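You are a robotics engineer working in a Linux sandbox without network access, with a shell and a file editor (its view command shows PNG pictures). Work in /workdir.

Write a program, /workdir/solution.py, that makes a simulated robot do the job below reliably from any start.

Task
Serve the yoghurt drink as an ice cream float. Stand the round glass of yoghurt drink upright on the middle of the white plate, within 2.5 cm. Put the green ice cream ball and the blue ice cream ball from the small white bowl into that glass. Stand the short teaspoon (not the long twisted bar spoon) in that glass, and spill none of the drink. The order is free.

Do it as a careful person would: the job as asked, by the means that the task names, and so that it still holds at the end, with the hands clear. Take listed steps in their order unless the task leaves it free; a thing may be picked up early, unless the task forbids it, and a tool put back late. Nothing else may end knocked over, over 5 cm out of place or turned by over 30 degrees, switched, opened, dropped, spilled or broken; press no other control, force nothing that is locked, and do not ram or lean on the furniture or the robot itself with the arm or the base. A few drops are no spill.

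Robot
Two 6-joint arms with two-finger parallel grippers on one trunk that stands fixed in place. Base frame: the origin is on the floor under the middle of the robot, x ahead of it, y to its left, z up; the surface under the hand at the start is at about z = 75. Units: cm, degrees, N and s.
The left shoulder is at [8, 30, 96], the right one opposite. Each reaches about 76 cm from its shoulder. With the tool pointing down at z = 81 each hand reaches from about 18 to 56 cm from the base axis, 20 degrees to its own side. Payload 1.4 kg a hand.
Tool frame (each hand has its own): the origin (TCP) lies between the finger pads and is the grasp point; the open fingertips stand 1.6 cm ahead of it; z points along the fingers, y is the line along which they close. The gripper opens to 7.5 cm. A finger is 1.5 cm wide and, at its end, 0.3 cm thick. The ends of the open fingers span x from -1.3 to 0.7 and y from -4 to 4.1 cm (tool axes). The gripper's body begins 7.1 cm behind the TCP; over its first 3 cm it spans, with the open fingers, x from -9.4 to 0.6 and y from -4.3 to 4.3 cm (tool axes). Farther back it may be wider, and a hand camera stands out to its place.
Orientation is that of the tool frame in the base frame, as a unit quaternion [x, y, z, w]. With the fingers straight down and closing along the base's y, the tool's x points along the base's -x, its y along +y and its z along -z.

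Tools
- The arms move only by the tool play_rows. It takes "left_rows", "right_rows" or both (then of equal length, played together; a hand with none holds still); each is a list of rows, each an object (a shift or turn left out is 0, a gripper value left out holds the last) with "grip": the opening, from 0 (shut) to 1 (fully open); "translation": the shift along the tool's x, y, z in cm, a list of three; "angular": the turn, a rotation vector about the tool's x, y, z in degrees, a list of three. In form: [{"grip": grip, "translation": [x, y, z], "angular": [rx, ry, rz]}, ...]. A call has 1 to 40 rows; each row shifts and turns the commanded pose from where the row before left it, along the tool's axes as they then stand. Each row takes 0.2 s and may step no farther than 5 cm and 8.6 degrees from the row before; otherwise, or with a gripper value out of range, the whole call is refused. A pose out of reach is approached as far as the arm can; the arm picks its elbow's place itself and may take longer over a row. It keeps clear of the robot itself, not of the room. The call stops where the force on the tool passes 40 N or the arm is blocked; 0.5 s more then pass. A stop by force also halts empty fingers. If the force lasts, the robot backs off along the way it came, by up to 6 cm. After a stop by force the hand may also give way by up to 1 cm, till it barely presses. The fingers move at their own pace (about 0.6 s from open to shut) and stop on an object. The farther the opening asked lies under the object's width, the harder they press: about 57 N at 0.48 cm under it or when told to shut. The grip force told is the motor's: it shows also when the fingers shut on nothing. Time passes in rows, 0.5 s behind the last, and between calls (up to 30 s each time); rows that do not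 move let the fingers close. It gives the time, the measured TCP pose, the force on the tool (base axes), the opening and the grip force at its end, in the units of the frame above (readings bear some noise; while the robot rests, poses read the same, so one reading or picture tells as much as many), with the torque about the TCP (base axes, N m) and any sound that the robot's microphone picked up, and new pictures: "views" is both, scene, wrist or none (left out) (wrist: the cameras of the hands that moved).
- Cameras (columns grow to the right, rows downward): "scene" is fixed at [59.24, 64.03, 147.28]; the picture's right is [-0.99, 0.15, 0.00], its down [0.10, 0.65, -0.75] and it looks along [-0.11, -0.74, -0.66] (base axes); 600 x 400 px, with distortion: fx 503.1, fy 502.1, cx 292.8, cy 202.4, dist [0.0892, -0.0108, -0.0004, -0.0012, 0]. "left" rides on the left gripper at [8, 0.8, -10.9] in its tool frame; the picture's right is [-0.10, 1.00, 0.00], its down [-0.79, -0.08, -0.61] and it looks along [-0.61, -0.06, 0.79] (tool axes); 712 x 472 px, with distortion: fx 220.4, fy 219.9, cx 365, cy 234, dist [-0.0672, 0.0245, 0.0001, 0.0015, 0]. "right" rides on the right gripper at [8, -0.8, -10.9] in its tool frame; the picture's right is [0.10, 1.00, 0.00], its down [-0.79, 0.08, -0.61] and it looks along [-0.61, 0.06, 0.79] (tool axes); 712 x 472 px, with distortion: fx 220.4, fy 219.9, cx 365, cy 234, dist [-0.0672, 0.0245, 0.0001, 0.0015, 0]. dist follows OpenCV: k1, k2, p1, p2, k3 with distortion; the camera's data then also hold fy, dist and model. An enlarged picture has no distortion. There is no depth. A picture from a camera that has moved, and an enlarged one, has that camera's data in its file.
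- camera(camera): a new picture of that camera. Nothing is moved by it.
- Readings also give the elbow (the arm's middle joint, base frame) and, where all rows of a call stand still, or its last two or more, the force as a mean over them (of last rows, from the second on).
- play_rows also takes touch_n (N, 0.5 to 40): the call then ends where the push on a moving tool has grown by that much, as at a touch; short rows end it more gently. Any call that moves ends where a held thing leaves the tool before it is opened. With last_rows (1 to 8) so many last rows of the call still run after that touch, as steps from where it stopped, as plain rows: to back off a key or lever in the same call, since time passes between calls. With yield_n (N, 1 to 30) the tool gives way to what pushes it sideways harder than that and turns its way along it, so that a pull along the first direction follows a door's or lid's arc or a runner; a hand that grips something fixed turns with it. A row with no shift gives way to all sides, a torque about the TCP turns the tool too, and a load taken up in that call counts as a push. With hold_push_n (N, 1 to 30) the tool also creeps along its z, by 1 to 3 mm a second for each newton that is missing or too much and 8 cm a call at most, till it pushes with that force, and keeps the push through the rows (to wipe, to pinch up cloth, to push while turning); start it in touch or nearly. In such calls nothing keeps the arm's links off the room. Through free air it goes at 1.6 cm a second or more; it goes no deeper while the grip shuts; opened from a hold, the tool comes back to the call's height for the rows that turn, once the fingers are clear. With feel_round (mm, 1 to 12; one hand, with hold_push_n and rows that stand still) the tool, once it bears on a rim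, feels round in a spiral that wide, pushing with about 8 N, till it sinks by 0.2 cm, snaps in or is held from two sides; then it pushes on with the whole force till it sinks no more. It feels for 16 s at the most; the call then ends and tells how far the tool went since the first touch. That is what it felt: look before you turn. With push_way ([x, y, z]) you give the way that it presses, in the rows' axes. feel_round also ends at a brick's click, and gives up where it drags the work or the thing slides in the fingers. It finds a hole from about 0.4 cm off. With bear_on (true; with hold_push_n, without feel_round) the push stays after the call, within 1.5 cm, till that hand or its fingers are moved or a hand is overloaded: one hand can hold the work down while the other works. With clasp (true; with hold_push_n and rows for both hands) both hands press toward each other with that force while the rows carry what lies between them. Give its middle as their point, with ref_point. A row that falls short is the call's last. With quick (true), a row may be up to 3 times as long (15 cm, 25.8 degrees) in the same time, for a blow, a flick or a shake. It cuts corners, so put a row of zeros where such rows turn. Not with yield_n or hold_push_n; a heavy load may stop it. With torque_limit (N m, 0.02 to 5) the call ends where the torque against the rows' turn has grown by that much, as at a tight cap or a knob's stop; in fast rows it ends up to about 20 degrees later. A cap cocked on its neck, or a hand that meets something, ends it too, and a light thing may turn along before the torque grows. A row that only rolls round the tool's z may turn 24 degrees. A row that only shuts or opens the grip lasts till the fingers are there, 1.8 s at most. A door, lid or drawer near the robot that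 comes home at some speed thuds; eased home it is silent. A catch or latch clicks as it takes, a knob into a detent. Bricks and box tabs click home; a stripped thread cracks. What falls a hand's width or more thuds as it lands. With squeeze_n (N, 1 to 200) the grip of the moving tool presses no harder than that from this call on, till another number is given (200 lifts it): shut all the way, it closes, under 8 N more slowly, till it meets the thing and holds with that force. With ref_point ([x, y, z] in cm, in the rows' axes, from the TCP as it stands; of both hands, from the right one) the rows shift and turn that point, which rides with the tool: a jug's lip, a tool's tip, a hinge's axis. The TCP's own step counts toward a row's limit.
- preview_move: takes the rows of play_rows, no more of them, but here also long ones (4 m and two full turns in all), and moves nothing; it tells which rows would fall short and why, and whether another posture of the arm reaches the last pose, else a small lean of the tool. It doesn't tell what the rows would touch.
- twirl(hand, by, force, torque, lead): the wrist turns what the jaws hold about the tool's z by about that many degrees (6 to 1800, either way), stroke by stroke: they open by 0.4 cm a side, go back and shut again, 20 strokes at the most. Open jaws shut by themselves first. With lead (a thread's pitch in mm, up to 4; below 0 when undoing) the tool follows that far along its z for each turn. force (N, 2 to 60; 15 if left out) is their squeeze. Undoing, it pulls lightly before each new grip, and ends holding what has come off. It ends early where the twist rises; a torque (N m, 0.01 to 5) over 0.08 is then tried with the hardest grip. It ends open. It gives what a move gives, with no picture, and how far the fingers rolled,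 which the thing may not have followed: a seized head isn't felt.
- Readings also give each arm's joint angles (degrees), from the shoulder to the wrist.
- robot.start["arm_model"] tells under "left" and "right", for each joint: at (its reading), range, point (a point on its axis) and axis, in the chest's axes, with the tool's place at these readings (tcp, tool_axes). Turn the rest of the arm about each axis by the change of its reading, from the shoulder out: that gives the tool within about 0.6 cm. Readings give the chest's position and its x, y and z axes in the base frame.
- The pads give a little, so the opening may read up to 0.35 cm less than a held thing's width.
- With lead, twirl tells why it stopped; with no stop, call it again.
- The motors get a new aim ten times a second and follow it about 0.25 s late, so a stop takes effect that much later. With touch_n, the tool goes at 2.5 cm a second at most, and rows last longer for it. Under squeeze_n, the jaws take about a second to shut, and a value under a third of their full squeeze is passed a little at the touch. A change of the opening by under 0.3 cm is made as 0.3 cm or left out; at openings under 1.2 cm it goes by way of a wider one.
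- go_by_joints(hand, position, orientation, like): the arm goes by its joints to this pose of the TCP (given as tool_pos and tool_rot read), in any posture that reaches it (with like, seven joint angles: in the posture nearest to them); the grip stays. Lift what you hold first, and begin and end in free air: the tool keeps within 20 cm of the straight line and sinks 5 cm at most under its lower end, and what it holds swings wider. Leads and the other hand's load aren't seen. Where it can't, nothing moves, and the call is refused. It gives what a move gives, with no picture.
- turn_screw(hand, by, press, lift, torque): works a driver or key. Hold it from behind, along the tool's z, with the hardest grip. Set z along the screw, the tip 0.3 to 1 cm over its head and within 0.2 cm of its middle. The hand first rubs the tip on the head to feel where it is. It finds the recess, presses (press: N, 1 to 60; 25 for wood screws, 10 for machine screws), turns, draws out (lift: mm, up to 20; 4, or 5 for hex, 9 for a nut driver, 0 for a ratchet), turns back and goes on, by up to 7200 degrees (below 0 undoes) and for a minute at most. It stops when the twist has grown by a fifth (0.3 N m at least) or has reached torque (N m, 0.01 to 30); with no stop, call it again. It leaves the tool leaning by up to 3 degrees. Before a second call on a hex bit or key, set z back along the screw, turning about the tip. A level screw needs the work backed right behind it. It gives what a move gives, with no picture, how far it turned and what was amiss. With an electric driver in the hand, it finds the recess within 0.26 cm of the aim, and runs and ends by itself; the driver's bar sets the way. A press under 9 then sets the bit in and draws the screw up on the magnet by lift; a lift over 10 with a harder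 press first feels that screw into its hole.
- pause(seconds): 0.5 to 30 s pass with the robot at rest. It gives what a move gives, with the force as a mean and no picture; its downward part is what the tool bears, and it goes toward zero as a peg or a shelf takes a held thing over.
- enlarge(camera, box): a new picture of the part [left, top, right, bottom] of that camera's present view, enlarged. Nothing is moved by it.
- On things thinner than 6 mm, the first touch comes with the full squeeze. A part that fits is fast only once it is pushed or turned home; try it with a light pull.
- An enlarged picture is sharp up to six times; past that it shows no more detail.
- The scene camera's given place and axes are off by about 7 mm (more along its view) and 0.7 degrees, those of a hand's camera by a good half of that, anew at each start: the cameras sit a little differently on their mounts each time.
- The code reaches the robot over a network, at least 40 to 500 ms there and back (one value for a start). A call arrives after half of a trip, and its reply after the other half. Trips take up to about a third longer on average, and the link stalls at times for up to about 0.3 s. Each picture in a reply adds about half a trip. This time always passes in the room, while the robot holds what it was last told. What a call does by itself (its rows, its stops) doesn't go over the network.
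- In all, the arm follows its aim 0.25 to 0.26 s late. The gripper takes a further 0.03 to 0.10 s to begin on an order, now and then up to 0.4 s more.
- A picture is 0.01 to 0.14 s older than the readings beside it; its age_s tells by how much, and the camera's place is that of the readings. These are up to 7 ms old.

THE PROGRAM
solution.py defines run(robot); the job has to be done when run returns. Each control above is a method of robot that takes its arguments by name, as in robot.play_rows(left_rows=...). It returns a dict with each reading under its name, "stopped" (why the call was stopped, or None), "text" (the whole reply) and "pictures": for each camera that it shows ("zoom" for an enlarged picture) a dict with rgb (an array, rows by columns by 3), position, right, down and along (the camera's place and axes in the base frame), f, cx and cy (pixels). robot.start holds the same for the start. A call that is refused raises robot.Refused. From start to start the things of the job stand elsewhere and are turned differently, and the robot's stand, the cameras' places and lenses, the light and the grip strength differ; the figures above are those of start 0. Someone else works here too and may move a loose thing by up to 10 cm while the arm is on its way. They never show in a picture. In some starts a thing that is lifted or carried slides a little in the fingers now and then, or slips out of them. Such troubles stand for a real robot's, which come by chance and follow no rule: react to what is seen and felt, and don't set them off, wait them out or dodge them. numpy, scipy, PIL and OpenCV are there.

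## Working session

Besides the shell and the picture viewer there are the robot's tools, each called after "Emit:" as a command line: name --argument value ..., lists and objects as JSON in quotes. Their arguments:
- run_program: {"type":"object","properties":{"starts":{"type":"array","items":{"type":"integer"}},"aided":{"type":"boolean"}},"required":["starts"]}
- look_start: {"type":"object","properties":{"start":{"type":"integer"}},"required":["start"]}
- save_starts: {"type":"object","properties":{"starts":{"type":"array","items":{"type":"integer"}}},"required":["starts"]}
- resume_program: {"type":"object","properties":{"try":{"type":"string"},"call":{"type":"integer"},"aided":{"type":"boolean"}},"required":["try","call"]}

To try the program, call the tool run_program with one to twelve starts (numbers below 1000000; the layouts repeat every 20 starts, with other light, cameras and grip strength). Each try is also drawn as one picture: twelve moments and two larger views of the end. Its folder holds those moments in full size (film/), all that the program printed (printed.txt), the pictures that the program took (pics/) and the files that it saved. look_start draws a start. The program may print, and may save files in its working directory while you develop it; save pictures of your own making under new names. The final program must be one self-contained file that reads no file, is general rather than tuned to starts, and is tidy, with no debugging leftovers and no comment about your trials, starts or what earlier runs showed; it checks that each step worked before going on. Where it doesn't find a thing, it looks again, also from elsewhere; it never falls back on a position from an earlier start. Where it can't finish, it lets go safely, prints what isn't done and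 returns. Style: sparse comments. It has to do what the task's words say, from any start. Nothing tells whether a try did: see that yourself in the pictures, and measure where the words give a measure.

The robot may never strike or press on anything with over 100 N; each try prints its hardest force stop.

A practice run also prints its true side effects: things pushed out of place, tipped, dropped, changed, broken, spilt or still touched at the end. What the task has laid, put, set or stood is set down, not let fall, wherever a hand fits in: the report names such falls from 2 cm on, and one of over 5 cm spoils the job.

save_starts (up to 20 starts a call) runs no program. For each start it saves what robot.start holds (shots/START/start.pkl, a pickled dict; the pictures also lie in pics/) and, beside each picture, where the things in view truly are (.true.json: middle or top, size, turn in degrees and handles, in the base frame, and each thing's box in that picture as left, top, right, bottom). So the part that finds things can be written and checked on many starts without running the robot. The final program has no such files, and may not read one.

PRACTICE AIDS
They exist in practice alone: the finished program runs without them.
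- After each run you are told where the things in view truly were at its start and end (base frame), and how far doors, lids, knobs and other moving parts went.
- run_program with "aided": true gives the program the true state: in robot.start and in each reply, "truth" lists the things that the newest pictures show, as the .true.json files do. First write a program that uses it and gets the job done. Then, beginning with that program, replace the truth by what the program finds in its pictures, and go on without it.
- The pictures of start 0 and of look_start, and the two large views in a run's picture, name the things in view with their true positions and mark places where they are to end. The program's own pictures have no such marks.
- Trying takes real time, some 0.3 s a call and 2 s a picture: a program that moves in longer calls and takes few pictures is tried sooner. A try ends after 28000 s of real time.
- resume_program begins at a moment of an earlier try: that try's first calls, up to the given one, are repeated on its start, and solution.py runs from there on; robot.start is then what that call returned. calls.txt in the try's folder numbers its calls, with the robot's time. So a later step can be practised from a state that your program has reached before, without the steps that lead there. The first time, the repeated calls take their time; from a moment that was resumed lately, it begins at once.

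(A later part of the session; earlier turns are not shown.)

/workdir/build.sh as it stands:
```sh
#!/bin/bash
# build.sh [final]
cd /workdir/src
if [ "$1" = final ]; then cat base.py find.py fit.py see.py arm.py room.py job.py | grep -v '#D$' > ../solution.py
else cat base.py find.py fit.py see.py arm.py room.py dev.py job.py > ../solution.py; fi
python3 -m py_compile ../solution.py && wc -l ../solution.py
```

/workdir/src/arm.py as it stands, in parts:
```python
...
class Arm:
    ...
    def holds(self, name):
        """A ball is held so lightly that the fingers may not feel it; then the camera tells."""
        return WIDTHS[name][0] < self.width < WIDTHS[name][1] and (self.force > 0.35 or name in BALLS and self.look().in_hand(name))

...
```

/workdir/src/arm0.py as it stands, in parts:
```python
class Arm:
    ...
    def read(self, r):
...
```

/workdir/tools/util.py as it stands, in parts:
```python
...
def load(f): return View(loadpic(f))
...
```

View /tmp/a.png

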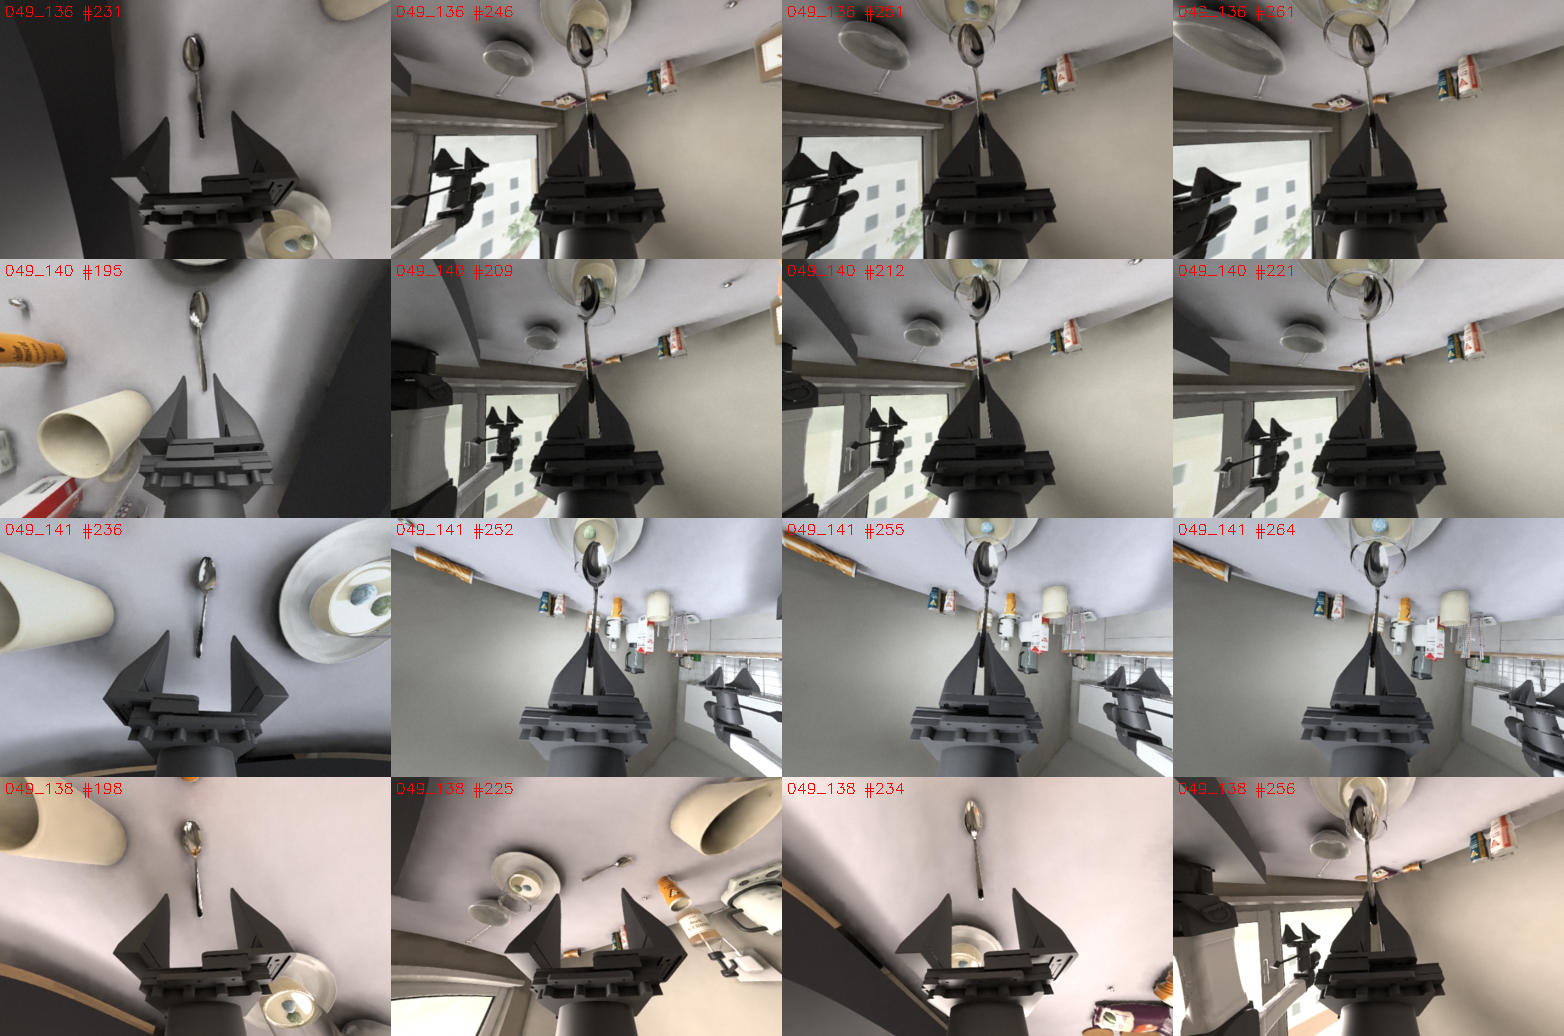

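```bash
cd /workdir && ./build.sh && cat src/dev.py | head -90
```

```text
1783 ../solution.py


import time, pickle
np.set_printoptions(precision=2, suppress=True, linewidth=200)
TRUTH, SPY, FITS = {}, [], []
NAMES = {'plate': 'side plate', 'bowl': 'small bowl', 'glass': 'round glass', 'spoon': 'teaspoon', 'green': 'green ice cream ball', 'blue': 'blue ice cream ball'}
MOVES = open('moves.txt', 'w')


class Spy:
    def __init__(self, robot):
        self.robot, self.start, self.Refused, self.n, self.t, self.spent = robot, robot.start, robot.Refused, 0, 0, {}
        self.t0 = time.time()
        self.note(robot.start)
        SPY.append(self)

    def note(self, r):
        for t in r.get('truth', []):
            TRUTH[t['name']] = t
        self.t = r.get('time', self.t)
        return r

    def __getattr__(self, name):
        def call(**kw):
            t0 = time.time()
            r = self.note(getattr(self.robot, name)(**kw))
            self.n += 1
            a = self.spent.setdefault(name, [0, 0]); a[0] += 1; a[1] += time.time() - t0
            return r
        return call

    def done(self):
        log('spent', {k: (v[0], round(v[1])) for k, v in self.spent.items()}, round(time.time() - self.t0))


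def log(*a):
    line = f'[{SPY[0].n} {SPY[0].t:.0f}s] ' + ' '.join(str(x) for x in a)
    MOVES.write(line + '\n'); MOVES.flush()
    if a[0] in ('spent',):
        print(line)


def rel(name, p):
    t = TRUTH.get(NAMES[name])
    if not t:
        return ''
    c = np.array(t['centre'], float)
    if name not in ('green', 'blue'):
        c[2] = t['foot_top_z'][0]
    return 'd=' + str(np.array(p) - c[:len(p)])


def log_truth(name):
    t = TRUTH.get(NAMES[name])
    if t:
        log('   TRUE', name, t['centre'], 'yaw', t['yaw'], 'tilt', t['tilt'], t['foot_top_z'])


def log_move(arm, r, p, R, n):
    extra = [l[:160] for l in r['text'].split('\n') if not l.startswith(('time', 'left_', 'right_', 'chest')) and 'allow a turn' not in l]
    MOVES.write(f"    . {SPY[0].n} {arm.side[0]} n={n} p={arm.p} lag={arm.p - p} {np.degrees(logrot(arm.R @ R.T)).round(1)} F={r[arm.side + '_wrist_force']} w={arm.width} {r[arm.side + '_finger_force']} {r['stopped'] or ''} {extra or ''}\n")


def keep(look, **kw):
    FITS.append(dict(n=SPY[0].n, tcp=look.tcp, tool=look.tool, p=look.p, R=look.R, width=look.width, open=np.packbits(look.open), shape=look.open.shape, truth={k: TRUTH.get(v) for k, v in NAMES.items()}, **kw))
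    pickle.dump(FITS, open('fits.pkl', 'wb'))


def log_fit(look, name, foot, tilt, score, value=None):
    log('fit', name, foot, 'tilt', np.degrees(tilt).round(1), 'score', round(score, 2), '' if value is None else round(value, 2), rel(name, foot), 'tcp', look.tcp)
    keep(look, name=name, foot=foot, tilt=tilt, score=score, px=look.debug[0][0][look.debug[0][3]])


def log_spoon(look, c, h, score):
    t = TRUTH.get('teaspoon')
    log('fit spoon', c, round(h), 'score', round(score, 2), rel('spoon', c), round((h - t['yaw'] + 180) % 360 - 180) if t else '', 'tcp', look.tcp)
    keep(look, name='spoon', foot=c, tilt=(0, 0), heading=h, score=score, px=look.project(spoon_points(c + 0.7 * UP, rotvec(np.radians(h) * UP)[:, 0])))


def log_clutter(room):
    pickle.dump(room.clutter, open(f'clutter{SPY[0].n}.pkl', 'wb'))
```

Emit:
run_program --starts '[136,140,141,142,143,144,145,146]' --aided true

```text
start 136: the program ran to its end; ended at 578 s after 285 calls; force stops 0; side effects: none; picture: runs/050_start136/film.png
truly, at the start (base frame, cm): round glass middle [70.2, -0.9, 79.6], turned -90.0 degrees; side plate middle [41.2, 2.1, 76.0], turned -13.0 degrees; green ice cream ball middle [33.0, -21.0, 76.7], turned -90.0 degrees; blue ice cream ball middle [35.0, -17.0, 76.7], turned -90.0 degrees; teaspoon middle [27.1, 23.3, 75.7], turned 58.0 degrees; glass top [70.2, -0.9, 75.4], turned -90.0 degrees; small bowl middle [34.0, -19.0, 77.3], turned -90.0 degrees; mug middle [42.0, 39.5, 79.7], turned 110.0 degrees; tall glass middle [44.0, 50.0, 82.5], turned -90.0 degrees; paper straw middle [42.3, 58.1, 85.8], turned -84.0 degrees; opened yoghurt bottle middle [56.5, 30.0, 79.9], turned 80.0 degrees; paper straw middle [43.5, 58.5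, 85.8], turned -50.0 degrees; paper straw middle [44.3, 59.1, 85.8], turned -37.0 degrees; paper straw middle [44.7, 59.8, 85.8], turned -26.0 degrees; paper straw middle [45.0, 60.7, 85.8], turned -14.0 degrees; paper straw middle [39.5, 63.0, 85.8], turned 145.0 degrees
truly, at the end (base frame, cm): round glass middle [40.8, 2.0, 80.2], turned -72.0 degrees; side plate middle [41.2, 2.1, 76.0], turned -13.0 degrees; green ice cream ball middle [39.1, 1.1, 78.6], turned -80.0 degrees; blue ice cream ball middle [41.3, -0.4, 78.6], turned -107.0 degrees; teaspoon middle [41.8, 1.8, 82.1], turned 128.0 degrees; bar spoon middle [38.0, -45.0, 75.4], turned -90.0 degrees; mug middle [42.0, 39.5, 79.7], turned 110.0 degrees; small bowl middle [34.0, -19.0, 77.3], turned -90.0 degrees; opened yoghurt bottle middle [56.5, 30.0, 79.9], turned 80.0 degrees
truly, parts that move: window handle turns from 0 (shut) to 90 (open) degrees: 0 at the start, 0 to 0 on the way, 0 at the end; syrup pump slides from 0 (shut) to 13 (open) mm: -0 at the start, -0 to -0 on the way, -0 at the end
the teaspoon is not there yet: the left arm halted: stopped in row 6 (left hand): the held thing left the tool; the commanded pose is now the measured one
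the teaspoon is not there yet: the left arm halted: stopped in row 7 (left hand): the held thing left the tool; the commanded pose is now the measured one
the teaspoon is not there yet: the left arm halted: stopped in row 10 (left hand): the held thing left the tool; the commanded pose is now the measured one
[285 578s] spent {'play_rows': (221, 816), 'camera': (57, 79), 'pause': (3, 7), 'enlarge': (4, 12)} 1015

start 140: the program ran to its end; ended at 455 s after 254 calls; force stops 0; side effects: none; picture: runs/050_start140/film.png
truly, at the start (base frame, cm): round glass middle [70.2, -5.9, 79.6], turned -90.0 degrees; side plate middle [34.6, 2.8, 76.0], turned 99.0 degrees; green ice cream ball middle [33.0, -26.0, 76.7], turned -90.0 degrees; blue ice cream ball middle [35.0, -22.0, 76.7], turned -90.0 degrees; teaspoon middle [36.2, 20.2, 75.7], turned 24.0 degrees; glass top [70.2, -5.9, 75.4], turned -90.0 degrees; mug middle [42.0, 34.5, 79.7], turned 110.0 degrees; tall glass middle [44.0, 45.0, 82.5], turned -90.0 degrees; small bowl middle [34.0, -24.0, 77.3], turned -90.0 degrees; paper straw middle [42.2, 53.1, 85.8], turned -84.0 degrees; paper straw middle [43.5, 53.5, 85.8], turned -50.0 degrees; paper straw middle [44.2, 54.1, 85.8], turned -37.0 degrees; paper straw middle [44.7, 54.9, 85.8], turned -26.0 degrees; paper straw middle [39.5, 58.0, 85.8], turned 145.0 degrees; paper straw middle [45.0, 55.7, 85.8], turned -14.0 degrees; paper straw middle [40.2, 58.6, 85.8], turned 134.0 degrees
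truly, at the end (base frame, cm): round glass middle [34.5, 2.9, 80.2], turned -51.0 degrees; side plate middle [34.6, 2.8, 76.0], turned 99.0 degrees; blue ice cream ball middle [35.7, 1.4, 78.6], turned 146.0 degrees; teaspoon middle [35.0, 2.2, 82.0], turned 128.0 degrees; pint glass middle [41.9, 56.1, 82.5], turned -90.0 degrees; tall glass middle [44.0, 45.0, 82.5], turned -90.0 degrees; bar spoon middle [38.0, -50.0, 75.4], turned -90.0 degrees; mug middle [42.0, 34.5, 79.7], turned 110.0 degrees; milk carton middle [58.5, 55.0, 86.6], turned -78.0 degrees; kitchen scale middle [47.5, 69.5, 75.9], turned -90.0 degrees; small bowl middle [34.0, -23.4, 77.3], turned -82.0 degrees; window handle middle [9.6, -79.9, 128.7], turned to 0.0 degrees (shut 0.0, open 90.0)
truly, parts that move: syrup pump slides from 0 (shut) to 13 (open) mm: -0 at the start, -0 to -0 on the way, -0 at the end; cold key of the frother slides from 0 (shut) to 2 (open) mm: -0 at the start, -0 to -0 on the way, -0 at the end; kitchen scale tare button slides from 0 (shut) to 2 (open) mm: -0 at the start, -0 to -0 on the way, -0 at the end; hot key of the frother slides from 0 (shut) to 2 (open) mm: -0 at the start, -0 to -0 on the way, -0 at the end; window handle turns from 0 (shut) to 90 (open) degrees: 0 at the start, 0 to 0 on the way, 0 at the end
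the glass is not there yet: the right arm halted: stopped in row 7 (right hand): the held thing left the tool; the commanded pose is now the measured one
trying again: the blue ball was missed
[254 455s] spent {'play_rows': (194, 716), 'camera': (58, 66), 'pause': (1, 26), 'enlarge': (1, 2)} 905

start 141: the program ran to its end; ended at 562 s after 343 calls; force stops 0; side effects: none; picture: runs/050_start141/film.png
truly, at the start (base frame, cm): round glass middle [70.2, -10.9, 79.6], turned -90.0 degrees; side plate middle [39.3, -7.4, 76.0], turned 88.0 degrees; green ice cream ball middle [33.0, -31.0, 76.7], turned -90.0 degrees; blue ice cream ball middle [35.0, -27.0, 76.7], turned -90.0 degrees; teaspoon middle [40.9, 9.7, 75.7], turned -74.0 degrees; mug middle [42.0, 29.5, 79.7], turned 110.0 degrees; small bowl middle [34.0, -29.0, 77.3], turned -90.0 degrees; paper straw middle [42.3, 48.1, 85.8], turned -84.0 degrees; tall glass middle [44.0, 40.0, 82.5], turned -90.0 degrees; paper straw middle [43.5, 48.5, 85.8], turned -50.0 degrees; paper straw middle [44.3, 49.1, 85.8], turned -37.0 degrees; paper straw middle [44.7, 49.8, 85.8], turned -26.0 degrees; paper straw middle [39.5, 53.0, 85.8], turned 145.0 degrees; paper straw middle [45.0, 50.7, 85.8], turned -14.0 degrees; paper straw middle [40.2, 53.6, 85.8], turned 134.0 degrees; paper straw middle [44.8, 52.1, 85.8], turned 15.0 degrees
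truly, at the end (base frame, cm): round glass middle [39.4, -7.5, 80.2], turned -77.0 degrees; side plate middle [39.3, -7.4, 76.0], turned 88.0 degrees; blue ice cream ball middle [39.2, -9.6, 78.6], turned 124.0 degrees; teaspoon middle [39.8, -8.2, 82.0], turned 129.0 degrees; paper straw middle [39.5, 53.0, 85.8], turned 145.0 degrees; paper straw middle [40.2, 53.6, 85.8], turned 134.0 degrees; paper straw middle [42.3, 48.1, 85.8], turned -84.0 degrees; paper straw middle [43.5, 48.5, 85.8], turned -50.0 degrees; paper straw middle [44.3, 49.1, 85.8], turned -37.0 degrees; paper straw middle [44.7, 49.8, 85.8], turned -26.0 degrees; paper straw middle [45.0, 50.7, 85.8], turned -14.0 degrees; pint glass middle [42.0, 51.1, 82.5], turned -90.0 degrees; bar spoon middle [38.0, -55.0, 75.4], turned -90.0 degrees; tall glass middle [44.0, 40.0, 82.5], turned -90.0 degrees; lid middle [58.5, 50.0, 98.1], turned -78.0 degrees; small bowl middle [33.7, -29.2, 77.3], turned -91.0 degrees
truly, parts that move: kitchen scale tare button slides from 0 (shut) to 2 (open) mm: -0 at the start, -0 to -0 on the way, -0 at the end; syrup pump slides from 0 (shut) to 13 (open) mm: -0 at the start, -0 to -0 on the way, -0 at the end; cold key of the frother slides from 0 (shut) to 2 (open) mm: -0 at the start, -0 to -0 on the way, -0 at the end; window handle turns from 0 (shut) to 90 (open) degrees: 0 at the start, 0 to 0 on the way, 0 at the end
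the glass is not there yet: the right arm halted: stopped in row 6 (right hand): the held thing left the tool; the commanded pose is now the measured one
trying again: the teaspoon is not where it was
the teaspoon is not there yet: the left arm halted: stopped in row 13 (left hand): the held thing left the tool; the commanded pose is now the measured one
[343 562s] spent {'play_rows': (266, 861), 'camera': (70, 62), 'pause': (3, 7), 'enlarge': (4, 7)} 1069

start 142: the program ran to its end; ended at 297 s after 181 calls; force stops 0; side effects: none; picture: runs/050_start142/film.png
truly, at the start (base frame, cm): round glass middle [70.2, -5.9, 79.6], turned -90.0 degrees; side plate middle [26.8, -4.8, 76.0], turned -89.0 degrees; green ice cream ball middle [33.0, -26.0, 76.7], turned -90.0 degrees; blue ice cream ball middle [35.0, -22.0, 76.7], turned -90.0 degrees; teaspoon middle [42.2, 17.7, 75.7], turned 167.0 degrees; glass top [70.2, -5.9, 75.4], turned -90.0 degrees; small bowl middle [34.0, -24.0, 77.3], turned -90.0 degrees; mug middle [42.0, 34.5, 79.7], turned 110.0 degrees; tall glass middle [44.0, 45.0, 82.5], turned -90.0 degrees; paper straw middle [42.3, 53.1, 85.8], turned -84.0 degrees; paper straw middle [43.5, 53.5, 85.8], turned -50.0 degrees; paper straw middle [44.3, 54.1, 85.8], turned -37.0 degrees; paper straw middle [44.7, 54.8, 85.8], turned -26.0 degrees; paper straw middle [39.5, 58.0, 85.8], turned 145.0 degrees; paper straw middle [45.0, 55.7, 85.8], turned -14.0 degrees; paper straw middle [40.2, 58.6, 85.8], turned 134.0 degrees
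truly, at the end (base frame, cm): round glass middle [26.4, -4.6, 80.2], turned -31.0 degrees; side plate middle [26.8, -4.8, 76.0], turned -89.0 degrees; green ice cream ball middle [28.7, -5.2, 78.6], turned -109.0 degrees; blue ice cream ball middle [26.3, -6.5, 78.6], turned -83.0 degrees; teaspoon middle [26.6, -5.3, 82.0], turned 108.0 degrees; paper straw middle [39.5, 58.0, 85.8], turned 145.0 degrees; paper straw middle [40.2, 58.6, 85.8], turned 134.0 degrees; paper straw middle [42.3, 53.1, 85.8], turned -84.0 degrees; paper straw middle [43.5, 53.5, 85.8], turned -50.0 degrees; paper straw middle [44.3, 54.1, 85.8], turned -37.0 degrees; paper straw middle [44.7, 54.8, 85.8], turned -26.0 degrees; paper straw middle [45.0, 55.7, 85.8], turned -14.0 degrees; paper straw middle [44.2, 58.2, 85.8], turned 48.0 degrees; paper straw middle [44.8, 57.1, 85.8], turned 15.0 degrees; pint glass middle [42.0, 56.1, 82.5], turned -90.0 degrees; tall glass middle [44.0, 45.0, 82.5], turned -90.0 degrees
truly, parts that move: syrup pump slides from 0 (shut) to 13 (open) mm: -0 at the start, -0 to -0 on the way, -0 at the end; cold key of the frother slides from 0 (shut) to 2 (open) mm: -0 at the start, -0 to -0 on the way, -0 at the end; window handle turns from 0 (shut) to 90 (open) degrees: 0 at the start, 0 to 0 on the way, 0 at the end
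the teaspoon is not there yet: the left arm halted: stopped in row 20 (left hand): the held thing left the tool; the commanded pose is now the measured one
[181 297s] spent {'play_rows': (137, 450), 'camera': (42, 39), 'pause': (1, 2), 'enlarge': (1, 2)} 566

start 143: the program ran to its end; ended at 364 s after 204 calls; force stops 0; side effects: none; picture: runs/050_start143/film.png
truly, at the start (base frame, cm): round glass middle [75.2, -5.9, 79.6], turned -90.0 degrees; side plate middle [37.0, -3.1, 76.0], turned -155.0 degrees; green ice cream ball middle [38.0, -26.0, 76.7], turned -90.0 degrees; blue ice cream ball middle [40.0, -22.0, 76.7], turned -90.0 degrees; teaspoon middle [33.9, 23.6, 75.7], turned -167.0 degrees; glass top [75.2, -5.9, 75.4], turned -90.0 degrees; small bowl middle [39.0, -24.0, 77.3], turned -90.0 degrees; mug middle [47.0, 34.5, 79.7], turned 110.0 degrees; tall glass middle [49.0, 45.0, 82.5], turned -90.0 degrees; paper straw middle [47.3, 53.1, 85.8], turned -84.0 degrees; paper straw middle [48.5, 53.5, 85.8], turned -50.0 degrees; paper straw middle [49.3, 54.1, 85.8], turned -37.0 degrees; paper straw middle [44.5, 58.0, 85.8], turned 145.0 degrees; paper straw middle [49.7, 54.8, 85.8], turned -26.0 degrees; paper straw middle [45.2, 58.6, 85.8], turned 134.0 degrees; paper straw middle [50.0, 55.7, 85.8], turned -14.0 degrees
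truly, at the end (base frame, cm): round glass middle [36.7, -3.1, 80.2], turned -75.0 degrees; side plate middle [37.0, -3.1, 76.0], turned -155.0 degrees; blue ice cream ball middle [37.2, -5.1, 78.6], turned -62.0 degrees; teaspoon middle [36.8, -4.0, 82.0], turned 122.0 degrees; paper straw middle [44.5, 58.0, 85.8], turned 145.0 degrees; paper straw middle [45.2, 58.6, 85.8], turned 134.0 degrees; paper straw middle [47.3, 53.1, 85.8], turned -84.0 degrees; paper straw middle [48.5, 53.5, 85.8], turned -50.0 degrees; paper straw middle [49.3, 54.1, 85.8], turned -37.0 degrees; paper straw middle [49.7, 54.8, 85.8], turned -26.0 degrees; paper straw middle [50.0, 55.7, 85.8], turned -14.0 degrees; pint glass middle [47.0, 56.1, 82.5], turned -90.0 degrees; bar spoon middle [43.0, -50.0, 75.4], turned -90.0 degrees; tall glass middle [49.0, 45.0, 82.5], turned -90.0 degrees; mug middle [47.0, 34.5, 79.7], turned 110.0 degrees; small bowl middle [39.0, -24.0, 77.3], turned -90.0 degrees
truly, parts that move: window handle turns from 0 (shut) to 90 (open) degrees: 0 at the start, 0 to 0 on the way, 0 at the end
[204 364s] spent {'play_rows': (161, 518), 'camera': (42, 51), 'enlarge': (1, 2)} 646

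start 144: the program ran to its end; ended at 276 s after 164 calls; force stops 0; side effects: none; picture: runs/050_start144/film.png
truly, at the start (base frame, cm): round glass middle [70.2, -5.9, 79.6], turned -90.0 degrees; side plate middle [44.4, -6.0, 76.0], turned 84.0 degrees; green ice cream ball middle [33.0, -26.0, 76.7], turned -90.0 degrees; blue ice cream ball middle [35.0, -22.0, 76.7], turned -90.0 degrees; teaspoon middle [25.3, 13.3, 75.7], turned -161.0 degrees; glass top [70.2, -5.9, 75.4], turned -90.0 degrees; mug middle [42.0, 34.5, 79.7], turned 110.0 degrees; small bowl middle [34.0, -24.0, 77.3], turned -90.0 degrees; tall glass middle [44.0, 45.0, 82.5], turned -90.0 degrees; paper straw middle [42.2, 53.1, 85.8], turned -84.0 degrees; paper straw middle [43.5, 53.5, 85.8], turned -50.0 degrees; paper straw middle [44.2, 54.1, 85.8], turned -37.0 degrees; paper straw middle [44.7, 54.9, 85.8], turned -26.0 degrees; paper straw middle [39.5, 58.0, 85.8], turned 145.0 degrees; paper straw middle [45.0, 55.7, 85.8], turned -14.0 degrees; paper straw middle [40.2, 58.6, 85.8], turned 134.0 degrees
truly, at the end (base frame, cm): round glass middle [44.4, -5.9, 80.2], turned -88.0 degrees; side plate middle [44.4, -6.0, 76.0], turned 84.0 degrees; green ice cream ball middle [44.8, -8.4, 78.6], turned -169.0 degrees; blue ice cream ball middle [43.2, -3.8, 78.6], turned -165.0 degrees; teaspoon middle [44.9, -6.6, 82.0], turned 126.0 degrees; glass top [44.4, -5.9, 76.0], turned -88.0 degrees; paper straw middle [39.5, 58.0, 85.8], turned 145.0 degrees; paper straw middle [40.2, 58.6, 85.8], turned 134.0 degrees; paper straw middle [42.2, 53.1, 85.8], turned -84.0 degrees; paper straw middle [43.5, 53.5, 85.8], turned -50.0 degrees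; paper straw middle [44.2, 54.1, 85.8], turned -37.0 degrees; paper straw middle [44.7, 54.9, 85.8], turned -26.0 degrees; paper straw middle [44.2, 58.2, 85.8], turned 48.0 degrees; paper straw middle [45.0, 55.7, 85.8], turned -14.0 degrees; pint glass middle [41.9, 56.1, 82.5], turned -90.0 degrees; tall glass middle [44.0, 45.0, 82.5], turned -90.0 degrees
truly, parts that move: window handle turns from 0 (shut) to 90 (open) degrees: 0 at the start, 0 to 0 on the way, 0 at the end
trying again: the teaspoon is not where it was
[164 276s] spent {'play_rows': (122, 420), 'camera': (41, 39), 'enlarge': (1, 2)} 532

start 145: the program ran to its end; ended at 260 s after 161 calls; force stops 0; side effects: none; picture: runs/050_start145/film.png
truly, at the start (base frame, cm): round glass middle [70.2, -5.9, 79.6], turned -90.0 degrees; side plate middle [47.7, -2.7, 76.0], turned 10.0 degrees; green ice cream ball middle [33.0, -26.0, 76.7], turned -90.0 degrees; blue ice cream ball middle [35.0, -22.0, 76.7], turned -90.0 degrees; teaspoon middle [31.4, 21.7, 75.7], turned -84.0 degrees; glass top [70.2, -5.9, 75.4], turned -90.0 degrees; mug middle [42.0, 34.5, 79.7], turned 110.0 degrees; small bowl middle [34.0, -24.0, 77.3], turned -90.0 degrees; tall glass middle [44.0, 45.0, 82.5], turned -90.0 degrees; paper straw middle [42.3, 53.1, 85.8], turned -84.0 degrees; paper straw middle [43.5, 53.5, 85.8], turned -50.0 degrees; paper straw middle [44.3, 54.1, 85.8], turned -37.0 degrees; paper straw middle [44.7, 54.8, 85.8], turned -26.0 degrees; paper straw middle [39.5, 58.0, 85.8], turned 145.0 degrees; paper straw middle [45.0, 55.7, 85.8], turned -14.0 degrees; paper straw middle [40.2, 58.6, 85.8], turned 134.0 degrees
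truly, at the end (base frame, cm): round glass middle [47.7, -2.3, 80.2], turned -78.0 degrees; side plate middle [47.7, -2.7, 76.0], turned 10.0 degrees; green ice cream ball middle [45.3, -3.2, 78.7], turned -134.0 degrees; blue ice cream ball middle [49.3, -4.1, 78.6], turned -124.0 degrees; teaspoon middle [48.5, -2.6, 82.0], turned 139.0 degrees; bar spoon middle [38.0, -50.0, 75.4], turned -90.0 degrees; mug middle [42.0, 34.5, 79.7], turned 110.0 degrees; small bowl middle [34.0, -24.0, 77.3], turned -90.0 degrees
truly, parts that move: window handle turns from 0 (shut) to 90 (open) degrees: 0 at the start, 0 to 0 on the way, 0 at the end; syrup pump slides from 0 (shut) to 13 (open) mm: -0 at the start, -0 to -0 on the way, -0 at the end
[161 260s] spent {'play_rows': (123, 402), 'camera': (37, 34), 'enlarge': (1, 2)} 507

start 146: the program ran to its end; ended at 282 s after 164 calls; force stops 0; side effects: none; picture: runs/050_start146/film.png
truly, at the start (base frame, cm): round glass middle [70.2, 4.1, 79.6], turned -90.0 degrees; side plate middle [25.7, 3.1, 76.0], turned -83.0 degrees; green ice cream ball middle [33.0, -16.0, 76.7], turned -90.0 degrees; blue ice cream ball middle [35.0, -12.0, 76.7], turned -90.0 degrees; teaspoon middle [36.7, 25.5, 75.7], turned 106.0 degrees; glass top [70.2, 4.1, 75.4], turned -90.0 degrees; small bowl middle [34.0, -14.0, 77.3], turned -90.0 degrees; bar spoon middle [38.0, -40.0, 75.4], turned -90.0 degrees; mug middle [42.0, 44.5, 79.7], turned 110.0 degrees
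truly, at the end (base frame, cm): round glass middle [25.6, 2.8, 80.2], turned -154.0 degrees; side plate middle [25.7, 3.1, 76.0], turned -83.0 degrees; green ice cream ball middle [28.1, 3.0, 78.6], turned -30.0 degrees; blue ice cream ball middle [24.4, 1.1, 78.6], turned -77.0 degrees; teaspoon middle [25.7, 2.0, 82.0], turned 104.0 degrees; mug middle [42.0, 44.5, 79.7], turned 110.0 degrees; bar spoon middle [38.0, -40.0, 75.4], turned -90.0 degrees; window handle middle [9.6, -69.9, 128.7], turned to 0.0 degrees (shut 0.0, open 90.0); opened yoghurt bottle middle [56.5, 35.0, 79.9], turned 80.0 degrees
truly, parts that move: window handle turns from 0 (shut) to 90 (open) degrees: 0 at the start, 0 to 0 on the way, 0 at the end
[164 282s] spent {'play_rows': (125, 450), 'camera': (38, 38), 'enlarge': (1, 3)} 561
```

```bash
cd /workdir && ./build.sh final >/dev/null; for s in 136 141 142 140; do echo "=== $s"; grep -n -B5 -A2 "^    \. .*left the tool" runs/050_start$s/moves.txt | sed -e 's/; the commanded pose is now the measured one.*//' -e 's/  */ /g' -e 's/^[0-9]*[-:]//' | grep -v trouble | cut -c1-165; done
```

```text
=== 136
[177 345s] spoon touch [0.05 0.05 0.23]
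 . 178 l n=6 p=[27.73 20.41 76.93] lag=[-0.22 0.05 1.24] [ 1.2 0.6 -0.3] F=[-0.7, -1.2, 9.3] w=0.7 36.8 
 . 179 l n=2 p=[27.69 20.44 77.01] lag=[-0.26 0.08 1.32] [ 1.3 0.8 -0.4] F=[0.3, 1.0, -0.1] w=1.29 0.0 
 . 180 l n=5 p=[27.69 20.44 77. ] lag=[-0.26 0.08 1.31] [ 1.5 0.8 -0.4] F=[-0.8, 0.4, 1.2] w=0.75 8.2 
 . 181 l n=6 p=[27.69 20.44 77. ] lag=[-0.26 0.08 1.31] [ 1.5 0.8 -0.4] F=[-1.1, 1.2, 1.0] w=0.75 7.8 
 . 182 l n=12 p=[27.65 20.57 80.51] lag=[-0.3 0.21 -7.18] [ 0.7 0.3 -0.2] F=[0.2, 0.1, -0.7] w=0.0 10.6 stopped in row 6 (left hand): the held thing left the tool
 . 184 l n=8 p=[27.5 20.75 87.63] lag=[-0.15 0.18 -0.37] [0.3 0.5 0. ] F=[0.5, 0.6, -1.7] w=0.0 11.2 
-
[200 396s] spoon touch [-0.02 0.02 0.25]
 . 201 l n=6 p=[27.27 20.19 76.91] lag=[-0.19 -0.07 1.31] [ 0.7 0.7 -0.2] F=[-0.3, -2.2, 8.4] w=0.7 35.8 
 . 202 l n=2 p=[27.23 20.2 77.01] lag=[-0.23 -0.06 1.41] [ 0.8 0.9 -0.3] F=[0.8, -1.4, 0.9] w=1.29 0.3 
 . 203 l n=5 p=[27.22 20.2 77.01] lag=[-0.24 -0.06 1.41] [ 0.8 0.9 -0.3] F=[-1.9, 1.0, 1.3] w=0.77 7.6 
 . 204 l n=6 p=[27.23 20.19 77.01] lag=[-0.23 -0.07 1.41] [ 0.8 0.9 -0.3] F=[-1.4, 1.2, 1.1] w=0.77 7.8 
 . 205 l n=12 p=[27.19 20.35 81.3 ] lag=[-0.27 0.09 -6.29] [ 0.4 0.4 -0.1] F=[-0.2, 0.0, 0.0] w=0.0 9.4 stopped in row 7 (left hand): the held thing left the tool
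 . 207 l n=7 p=[27.12 20.48 87.63] lag=[-0.07 0.13 -0.37] [ 0.5 0.6 -0.1] F=[0.6, -1.9, -2.6] w=0.0 9.5 
-
 . 223 l n=2 p=[26.92 19.8 76.96] lag=[-0.21 0.1 1.28] [ 0.1 0.3 -0. ] F=[-1.2, 1.4, 7.8] w=3.2 0.2 
[223 445s] spoon touch [-0.15 0.11 0.26]
 . 224 l n=6 p=[26.78 19.75 76.93] lag=[-0.35 0.05 1.25] [0.5 0.8 0.1] F=[-0.3, -1.0, 7.5] w=0.75 10.9 
 . 225 l n=6 p=[26.78 19.75 76.93] lag=[-0.35 0.05 1.25] [0.5 0.8 0.1] F=[0.3, -1.6, 7.4] w=0.75 10.8 
 . 226 l n=13 p=[26.91 19.83 87.34] lag=[-0.22 0.13 -0.41] [0.2 0.4 0.1] F=[1.2, -0.3, -3.0] w=0.75 10.4 
 . 227 l n=32 p=[29.79 15.92 93.07] lag=[-5.52 9. -5.82] [ 42.1 20.5 -17.7] F=[0.2, 0.0, -0.2] w=0.0 12.9 stopped in row 10 (left hand): the held thing left the tool
 . 229 l n=6 p=[36.33 6.07 93.5 ] lag=[-0.31 0.2 -0. ] [ 0.6 0.1 -0.4] F=[-5.7, 3.9, -2.8] w=7.5 0.1 
=== 141
 . 22 r n=6 p=[ 70.47 -10.97 82.77] lag=[0.16 0.19 0.68] [ 0.5 -0.2 -0. ] F=[-1.9, -1.9, 0.8] w=7.05 35.2 
[23 32s] fit glass [ 70.56 -11.03 74.41] tilt [ 0. -1.8] score 0.71 d=[ 0.36 -0.03 -0.59] tcp [ 70.47 -10.97 82.67]
[24 32s] fit glass [ 70.6 -11.04 74.4 ] tilt [-0. -1.9] score 0.7 d=[ 0.4 -0.04 -0.6 ] tcp [ 70.47 -10.97 82.67]
[24 32s] held [ 6.29 -0.07 5.37] [-0.77 -0. -0.64]
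 . 25 r n=6 p=[ 69.77 -11.23 82.92] lag=[-0.06 0.07 -1.67] [-0. 1.4 -0. ] F=[3.8, 0.5, -2.5] w=7.05 35.1 
 . 26 r n=6 p=[ 69.82 -11.35 85.71] lag=[-0.23 -0.17 -1.38] [-0.3 1.7 -0.1] F=[4.7, 1.1, 1.1] w=4.18 0.1 stopped in row 6 (right hand): the held thing left the tool
 . 28 r n=4 p=[ 69.8 -11.33 85.72] lag=[ 0.06 -0.12 0. ] [-0. 0.1 0. ] F=[1.3, 1.3, 0.0] w=7.45 0.0 
-
 . 164 l n=2 p=[40.32 11.75 76.72] lag=[ 0.01 -0.02 1. ] [0.2 0. 0.2] F=[-1.3, 0.3, 4.4] w=3.18 0.1 
 . 165 l n=2 p=[40.32 11.75 76.7 ] lag=[ 0.01 -0.02 1.38] [0.2 0. 0.2] F=[0.1, -0.7, 6.6] w=3.17 0.0 
[165 253s] spoon touch [-0.03 -0.03 0.1 ]
 . 166 l n=6 p=[40.29 11.72 76.7 ] lag=[-0.02 -0.05 1.38] [ 0.1 -0.1 0.2] F=[-0.4, 0.7, 6.5] w=0.63 47.7 
 . 167 l n=2 p=[40.21 11.81 76.76] lag=[-0.1 0.04 1.44] [0.3 0.2 0.3] F=[-2.5, 1.9, 0.5] w=1.23 0.0 
 . 168 l n=5 p=[40.22 11.81 76.77] lag=[-0.09 0.04 1.45] [0.2 0.1 0.3] F=[-0.2, -0.5, 1.6] w=0.72 3.9 stopped in row 3 (left hand): the held thing left the tool
 . 170 l n=6 p=[40.21 11.81 76.77] lag=[-0.01 -0.01 0. ] [-0. 0.2 -0.2] F=[-0.2, 0.6, -0.8] w=0.63 46.8 
 . 171 l n=5 p=[39.98 11.92 80.48] lag=[-0.24 0.1 -0.79] [ 0.7 1.1 -0.2] F=[-1.3, 0.7, -2.7] w=0.63 46.7 
-
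 . 244 l n=6 p=[39.7 10.65 77.02] lag=[0.17 0.11 1.12] [ 1.1 -0.6 -0.2] F=[-2.1, 1.9, 6.6] w=0.7 41.7 
 . 245 l n=2 p=[39.72 10.65 77.09] lag=[0.19 0.11 1.19] [ 1.1 -0.6 -0.1] F=[0.8, -1.6, 0.0] w=1.3 0.1 
 . 246 l n=5 p=[39.72 10.63 77.11] lag=[0.19 0.09 1.21] [ 1.1 -0.7 -0.2] F=[-0.3, 0.2, 1.0] w=0.74 8.5 
 . 247 l n=6 p=[39.72 10.63 77.11] lag=[0.19 0.09 1.21] [ 1. -0.8 -0.2] F=[1.0, 0.0, 1.8] w=0.74 8.8 
 . 248 l n=12 p=[39.41 10.96 87.31] lag=[-0.12 0.42 -0.48] [ 1.5 0.4 -0.2] F=[-0.8, 0.4, -2.4] w=0.73 7.6 
 . 249 l n=28 p=[38.63 5.79 93.68] lag=[ 3.64 9.06 -4.41] [ 49.5 -12.8 -33.3] F=[-0.2, 0.9, -0.1] w=0.0 11.6 stopped in row 13 (left hand): the held thing left the t
 . 251 l n=11 p=[36.25 -4.38 93.78] lag=[0.15 0.17 0.28] [-0.1 -0.5 -0.1] F=[-6.2, 7.4, -2.8] w=7.46 0.1 
=== 142
[124 195s] spoon touch [-0.03 0.02 -0.05]
 . 125 l n=6 p=[42.81 16.76 76.53] lag=[ 0.19 -0.55 1.21] [-1.4 -0.3 -0.1] F=[-1.3, 0.4, 5.4] w=0.59 14.1 
 . 126 l n=6 p=[42.81 16.77 76.53] lag=[ 0.19 -0.54 1.21] [-1.4 -0.3 -0.1] F=[-2.7, -0.4, 4.4] w=0.59 13.6 
 . 127 l n=5 p=[42.38 17.22 79.07] lag=[-0.24 -0.09 -0.75] [-0.1 0.9 -0.1] F=[1.4, -0.7, -2.4] w=0.59 14.0 
 . 128 l n=1 p=[42.78 16.85 79.47] lag=[-0.01 -0.06 -0.35] [-0.2 0.3 -0.3] F=[-2.7, 1.7, -0.9] w=0.59 13.9 
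 . 129 l n=25 p=[42.69 16.81 80.32] lag=[-0.05 0.32 -0.63] [ 0.2 0.7 21.3] F=[0.3, 1.1, 0.0] w=0.0 20.1 stopped in row 20 (left hand): the held thing left the tool
 . 131 l n=19 p=[39.45 17.87 91.32] lag=[ 0.08 -0.13 -0.31] [ 0.1 -0. -1. ] F=[1.6, -0.7, -0.6] w=7.5 0.0 
=== 140
[23 46s] held [6.95 0.15 4.15] [-0.87 -0.03 -0.5 ]
 . 24 r n=6 p=[69.82 -6.55 82.4 ] lag=[-0.15 0.09 -1.68] [-0.2 0.8 -0.2] F=[5.3, 2.2, -2.7] w=7.07 34.2 
 . 25 r n=6 p=[69.06 -6.85 82.75] lag=[-1.16 -0.26 -3.83] [-1.5 4.4 -0.1] F=[3.7, 1.7, -4.9] w=7.09 34.0 
 . 26 r n=6 p=[69.89 -6.61 84.96] lag=[-1.33 -0.38 -4.12] [-1.7 5.3 -0. ] F=[6.6, 2.8, -3.9] w=7.09 34.3 
 . 27 r n=4 p=[70.11 -6.47 86.32] lag=[-1.29 -0.35 -4.26] [-1.7 5.3 0. ] F=[5.6, 2.6, -3.4] w=7.09 34.3 
 . 28 r n=8 p=[63.58 -4.33 89.47] lag=[ 0.99 -0.48 -1.24] [-0.3 1.2 -1.4] F=[-5.3, -3.3, -0.5] w=3.47 0.0 stopped in row 7 (right hand): the held thing left the tool
 . 30 r n=4 p=[63.6 -4.37 89.5 ] lag=[0. 0.01 0.01] [ 0. -0.1 -0. ] F=[-0.3, 0.4, -0.1] w=7.47 0.0 
```

```bash
cd /workdir && cat > /tmp/holds.py <<'E'
import glob,re,numpy as np,sys
rows=[]
for f in sorted(glob.glob('/workdir/runs/*/moves.txt')):
    run=f.split('/')[-2]
    if int(run[:3])<int(sys.argv[1]): continue
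    L=open(f).read().split('\n')
    for i,l in enumerate(L):
        m=re.search(r'spoon touch \[(.*)\]',l)
        if not m: continue
        dz=float(m.group(1).split()[2]); plan=[x for x in L[max(0,i-25):i] if 'place' in x and '] place' in x]
        final=bool(plan) and 'None' in plan[-1]
        z0=None; seq=[]; res=None; first=None
        for x in L[i+1:]:
            mm=re.match(r'\s+\. (\d+) (\w) n=(\d+) p=\[(.*?)\].* w=([\d.-]+) ([\d.-]+) (.*)',x)
            if not mm:
                if 'spoon in' in x: res='in'; break
                if 'trouble' in x: res='T:'+x.split('trouble')[1][:28]; break
                if 'spoon touch' in x: res='?'; break
                continue
            n,z,w,F,rest=int(mm.group(1)),float(mm.group(4).split()[2]),float(mm.group(5)),float(mm.group(6)),mm.group(7)
            if z0 is None: z0=z; first=F
            if seq and seq[-1][1]>z0+1 and 'left the tool' in rest or (z>z0+1 and 'left the tool' in rest): res='LOST'; break
            if 'left the tool' in rest and any(s[1]>z0+1 for s in seq): res='LOSTlow'; break
            if w>2 and any(s[1]>z0+1 for s in seq): res='laid'; break
            seq.append((n,z,w,F))
        k=next((j for j,s in enumerate(seq) if s[1]>z0+1),len(seq))
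        if k==0: continue
        g=seq[k-1]; rows.append((run,g[0],final,dz,first,g[2],g[3],seq[-1][2],res,len(seq)-k))
import pickle; pickle.dump(rows,open('/tmp/holds.pkl','wb'))
from collections import Counter
print(len(rows),Counter((r[2],r[8]) for r in rows))
for lo,hi in ((0,7),(7,9.5),(9.5,12),(12,16),(16,25),(25,99)):
    s=[r for r in rows if lo<=r[6]<hi and r[8] in('in','laid','LOST')]
    print('force',lo,hi,'n',len(s),'lost',sum(r[8]=='LOST' for r in s),' final: n',sum(r[2] for r in s),'lost',sum(r[2] and r[8]=='LOST' for r in s))
for lo,hi in ((-9,-0.1),(-0.1,0.05),(0.05,0.2),(0.2,0.4),(0.4,9)):
    s=[r for r in rows if lo<=r[3]<hi and r[8] in('in','laid','LOST')]
    print('dz',lo,hi,'n',len(s),'lost',sum(r[8]=='LOST' for r in s))
for r in rows:
    if r[8] and r[8].startswith('LOST'): print(r)
E
python3 /tmp/holds.py 36
```

```text
52 Counter({(False, 'laid'): 18, (True, 'in'): 13, (False, 'in'): 12, (False, 'LOST'): 4, (True, 'LOST'): 4, (False, 'T: the teaspoon was missed'): 1})
force 0 7 n 5 lost 0  final: n 1 lost 0
force 7 9.5 n 13 lost 4  final: n 8 lost 3
force 9.5 12 n 9 lost 2  final: n 3 lost 1
force 12 16 n 17 lost 2  final: n 2 lost 0
force 16 25 n 4 lost 0  final: n 3 lost 0
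force 25 99 n 3 lost 0  final: n 0 lost 0
dz -9 -0.1 n 15 lost 0
dz -0.1 0.05 n 9 lost 1
dz 0.05 0.2 n 6 lost 1
dz 0.2 0.4 n 14 lost 5
dz 0.4 9 n 7 lost 1
('041_start117', 224, False, 0.9, 11.8, 0.2, 11.7, 0.2, 'LOST', 0)
('043_start120', 182, False, 0.26, 7.3, 0.71, 7.9, 0.73, 'LOST', 1)
('043_start127', 215, False, 0.11, 12.5, 0.27, 12.3, 0.27, 'LOST', 0)
('050_start136', 181, True, 0.23, 36.8, 0.75, 7.8, 0.75, 'LOST', 0)
('050_start136', 204, True, 0.25, 35.8, 0.77, 7.8, 0.77, 'LOST', 0)
('050_start136', 225, True, 0.26, 10.9, 0.75, 10.8, 0.75, 'LOST', 1)
('050_start141', 247, True, 0.34, 41.7, 0.74, 8.8, 0.73, 'LOST', 1)
('050_start142', 126, False, -0.05, 14.1, 0.59, 13.6, 0.59, 'LOST', 2)
```

```bash
cd /workdir && for v in v3 v4 v5 v6b v7 v8 v9; do echo $v: $(grep -h "SPOON_SQUEEZE" bak/$v/*.py | head -2 | tr '\n' ' ' | cut -c1-170) $(grep -h "width - 0\.\|self.force > [12]" bak/$v/arm.py | tr -s ' ' | tr '\n' ' '| cut -c1-150); done; python3 /tmp/holds.py 0 | cut -c1-200; python3 - <<'E'
import pickle
R=pickle.load(open('/tmp/holds.pkl','rb'))
from collections import defaultdict
d=defaultdict(list)
for r in R: d[r[0][:3]].append(f"{r[6]:.0f}/{r[5]:.2f}>{r[7]:.2f}{'' if r[8] in ('in','laid') else ' '+str(r[8])[:12]}")
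for k in d: print(k,' | '.join(d[k]))
E
```

```text
v3: if self.force > 1.8:
v4: global SPOON_SQUEEZE, SPOON_GRIP SPOON_SQUEEZE, SPOON_GRIP = 7, 3.9
v5: GLASS_SQUEEZE, BALL_SQUEEZE, SPOON_SQUEEZE = 35, 1, 12 self.seize(arm, 'spoon', SPOON_SQUEEZE) self.seize(name, 200, max(width - 0.06 - force / 87, 0))
v6b: GLASS_SQUEEZE, SPOON_SQUEEZE = 35, 12 arm.seize('spoon', SPOON_SQUEEZE) self.seize(name, 200, max(width - 0.17, 0))
v7: GLASS_SQUEEZE, SPOON_SQUEEZE = 35, 12 arm.seize('spoon', SPOON_SQUEEZE) if self.force > 22: self.grip(max(width - 0.14, 0), wait=4)
v8: GLASS_SQUEEZE, SPOON_SQUEEZE = 35, 12 arm.seize('spoon', SPOON_SQUEEZE) if self.force > 22: self.grip(max(width - 0.14, 0), wait=4)
v9: GLASS_SQUEEZE, SPOON_SQUEEZE = 35, 12 arm.seize('spoon', SPOON_SQUEEZE) if self.force > 22: self.grip(max(width - 0.14, 0), wait=4)
52 Counter({(False, 'laid'): 18, (True, 'in'): 13, (False, 'in'): 12, (False, 'LOST'): 4, (True, 'LOST'): 4, (False, 'T: the teaspoon was missed'): 1})
force 0 7 n 5 lost 0  final: n 1 lost 0
force 7 9.5 n 13 lost 4  final: n 8 lost 3
force 9.5 12 n 9 lost 2  final: n 3 lost 1
force 12 16 n 17 lost 2  final: n 2 lost 0
force 16 25 n 4 lost 0  final: n 3 lost 0
force 25 99 n 3 lost 0  final: n 0 lost 0
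dz -9 -0.1 n 15 lost 0
dz -0.1 0.05 n 9 lost 1
dz 0.05 0.2 n 6 lost 1
dz 0.2 0.4 n 14 lost 5
dz 0.4 9 n 7 lost 1
('041_start117', 224, False, 0.9, 11.8, 0.2, 11.7, 0.2, 'LOST', 0)
('043_start120', 182, False, 0.26, 7.3, 0.71, 7.9, 0.73, 'LOST', 1)
('043_start127', 215, False, 0.11, 12.5, 0.27, 12.3, 0.27, 'LOST', 0)
('050_start136', 181, True, 0.23, 36.8, 0.75, 7.8, 0.75, 'LOST', 0)
('050_start136', 204, True, 0.25, 35.8, 0.77, 7.8, 0.77, 'LOST', 0)
('050_start136', 225, True, 0.26, 10.9, 0.75, 10.8, 0.75, 'LOST', 1)
('050_start141', 247, True, 0.34, 41.7, 0.74, 8.8, 0.73, 'LOST', 1)
('050_start142', 126, False, -0.05, 14.1, 0.59, 13.6, 0.59, 'LOST', 2)
041 7/0.81>0.81 | 12/0.27>0.25 | 12/0.24>0.22 | 12/0.20>0.20 LOST | 13/0.75>0.72
043 9/0.64>0.64 | 8/0.71>0.73 LOST | 14/0.65>0.65 | 15/0.76>0.76 | 13/0.57>0.57 | 7/0.81>0.78 | 0/0.73>0.73 T: the teasp | 35/0.21>0.18 | 6/0.83>0.83 | 7/0.78>0.81 | 12/0.61>0.61 | 12/0.27>0.27 LOST | 12/0.27>0.27 | 9/0.79>0.79 | 12/0.62>0.61 | 12/0.23>0.23 | 12/0.56>0.56 | 22/0.73>0.77
044 10/0.64>0.63 | 15/0.73>0.71 | 9/0.65>0.65 | 8/0.80>0.80 | 20/0.78>0.78
046 15/2.79>2.79 | 10/0.81>0.78
048 13/0.83>0.83 | 13/0.62>0.63 | 9/0.85>0.85
050 42/0.59>0.59 | 8/0.75>0.75 LOST | 8/0.77>0.77 LOST | 11/0.75>0.75 LOST | 13/0.24>0.24 | 14/0.65>0.65 | 10/0.77>0.77 | 47/0.63>0.63 | 15/0.60>0.60 | 9/0.74>0.73 LOST | 8/0.60>0.60 | 8/0.75>0.75 | 14/0.59>0.59 LOST | 9/0.77>0.77 | 13/0.58>0.25 | 8/0.79>0.79 | 18/0.76>0.74 | 20/0.81>0.81 | 7/0.79>0.79
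```

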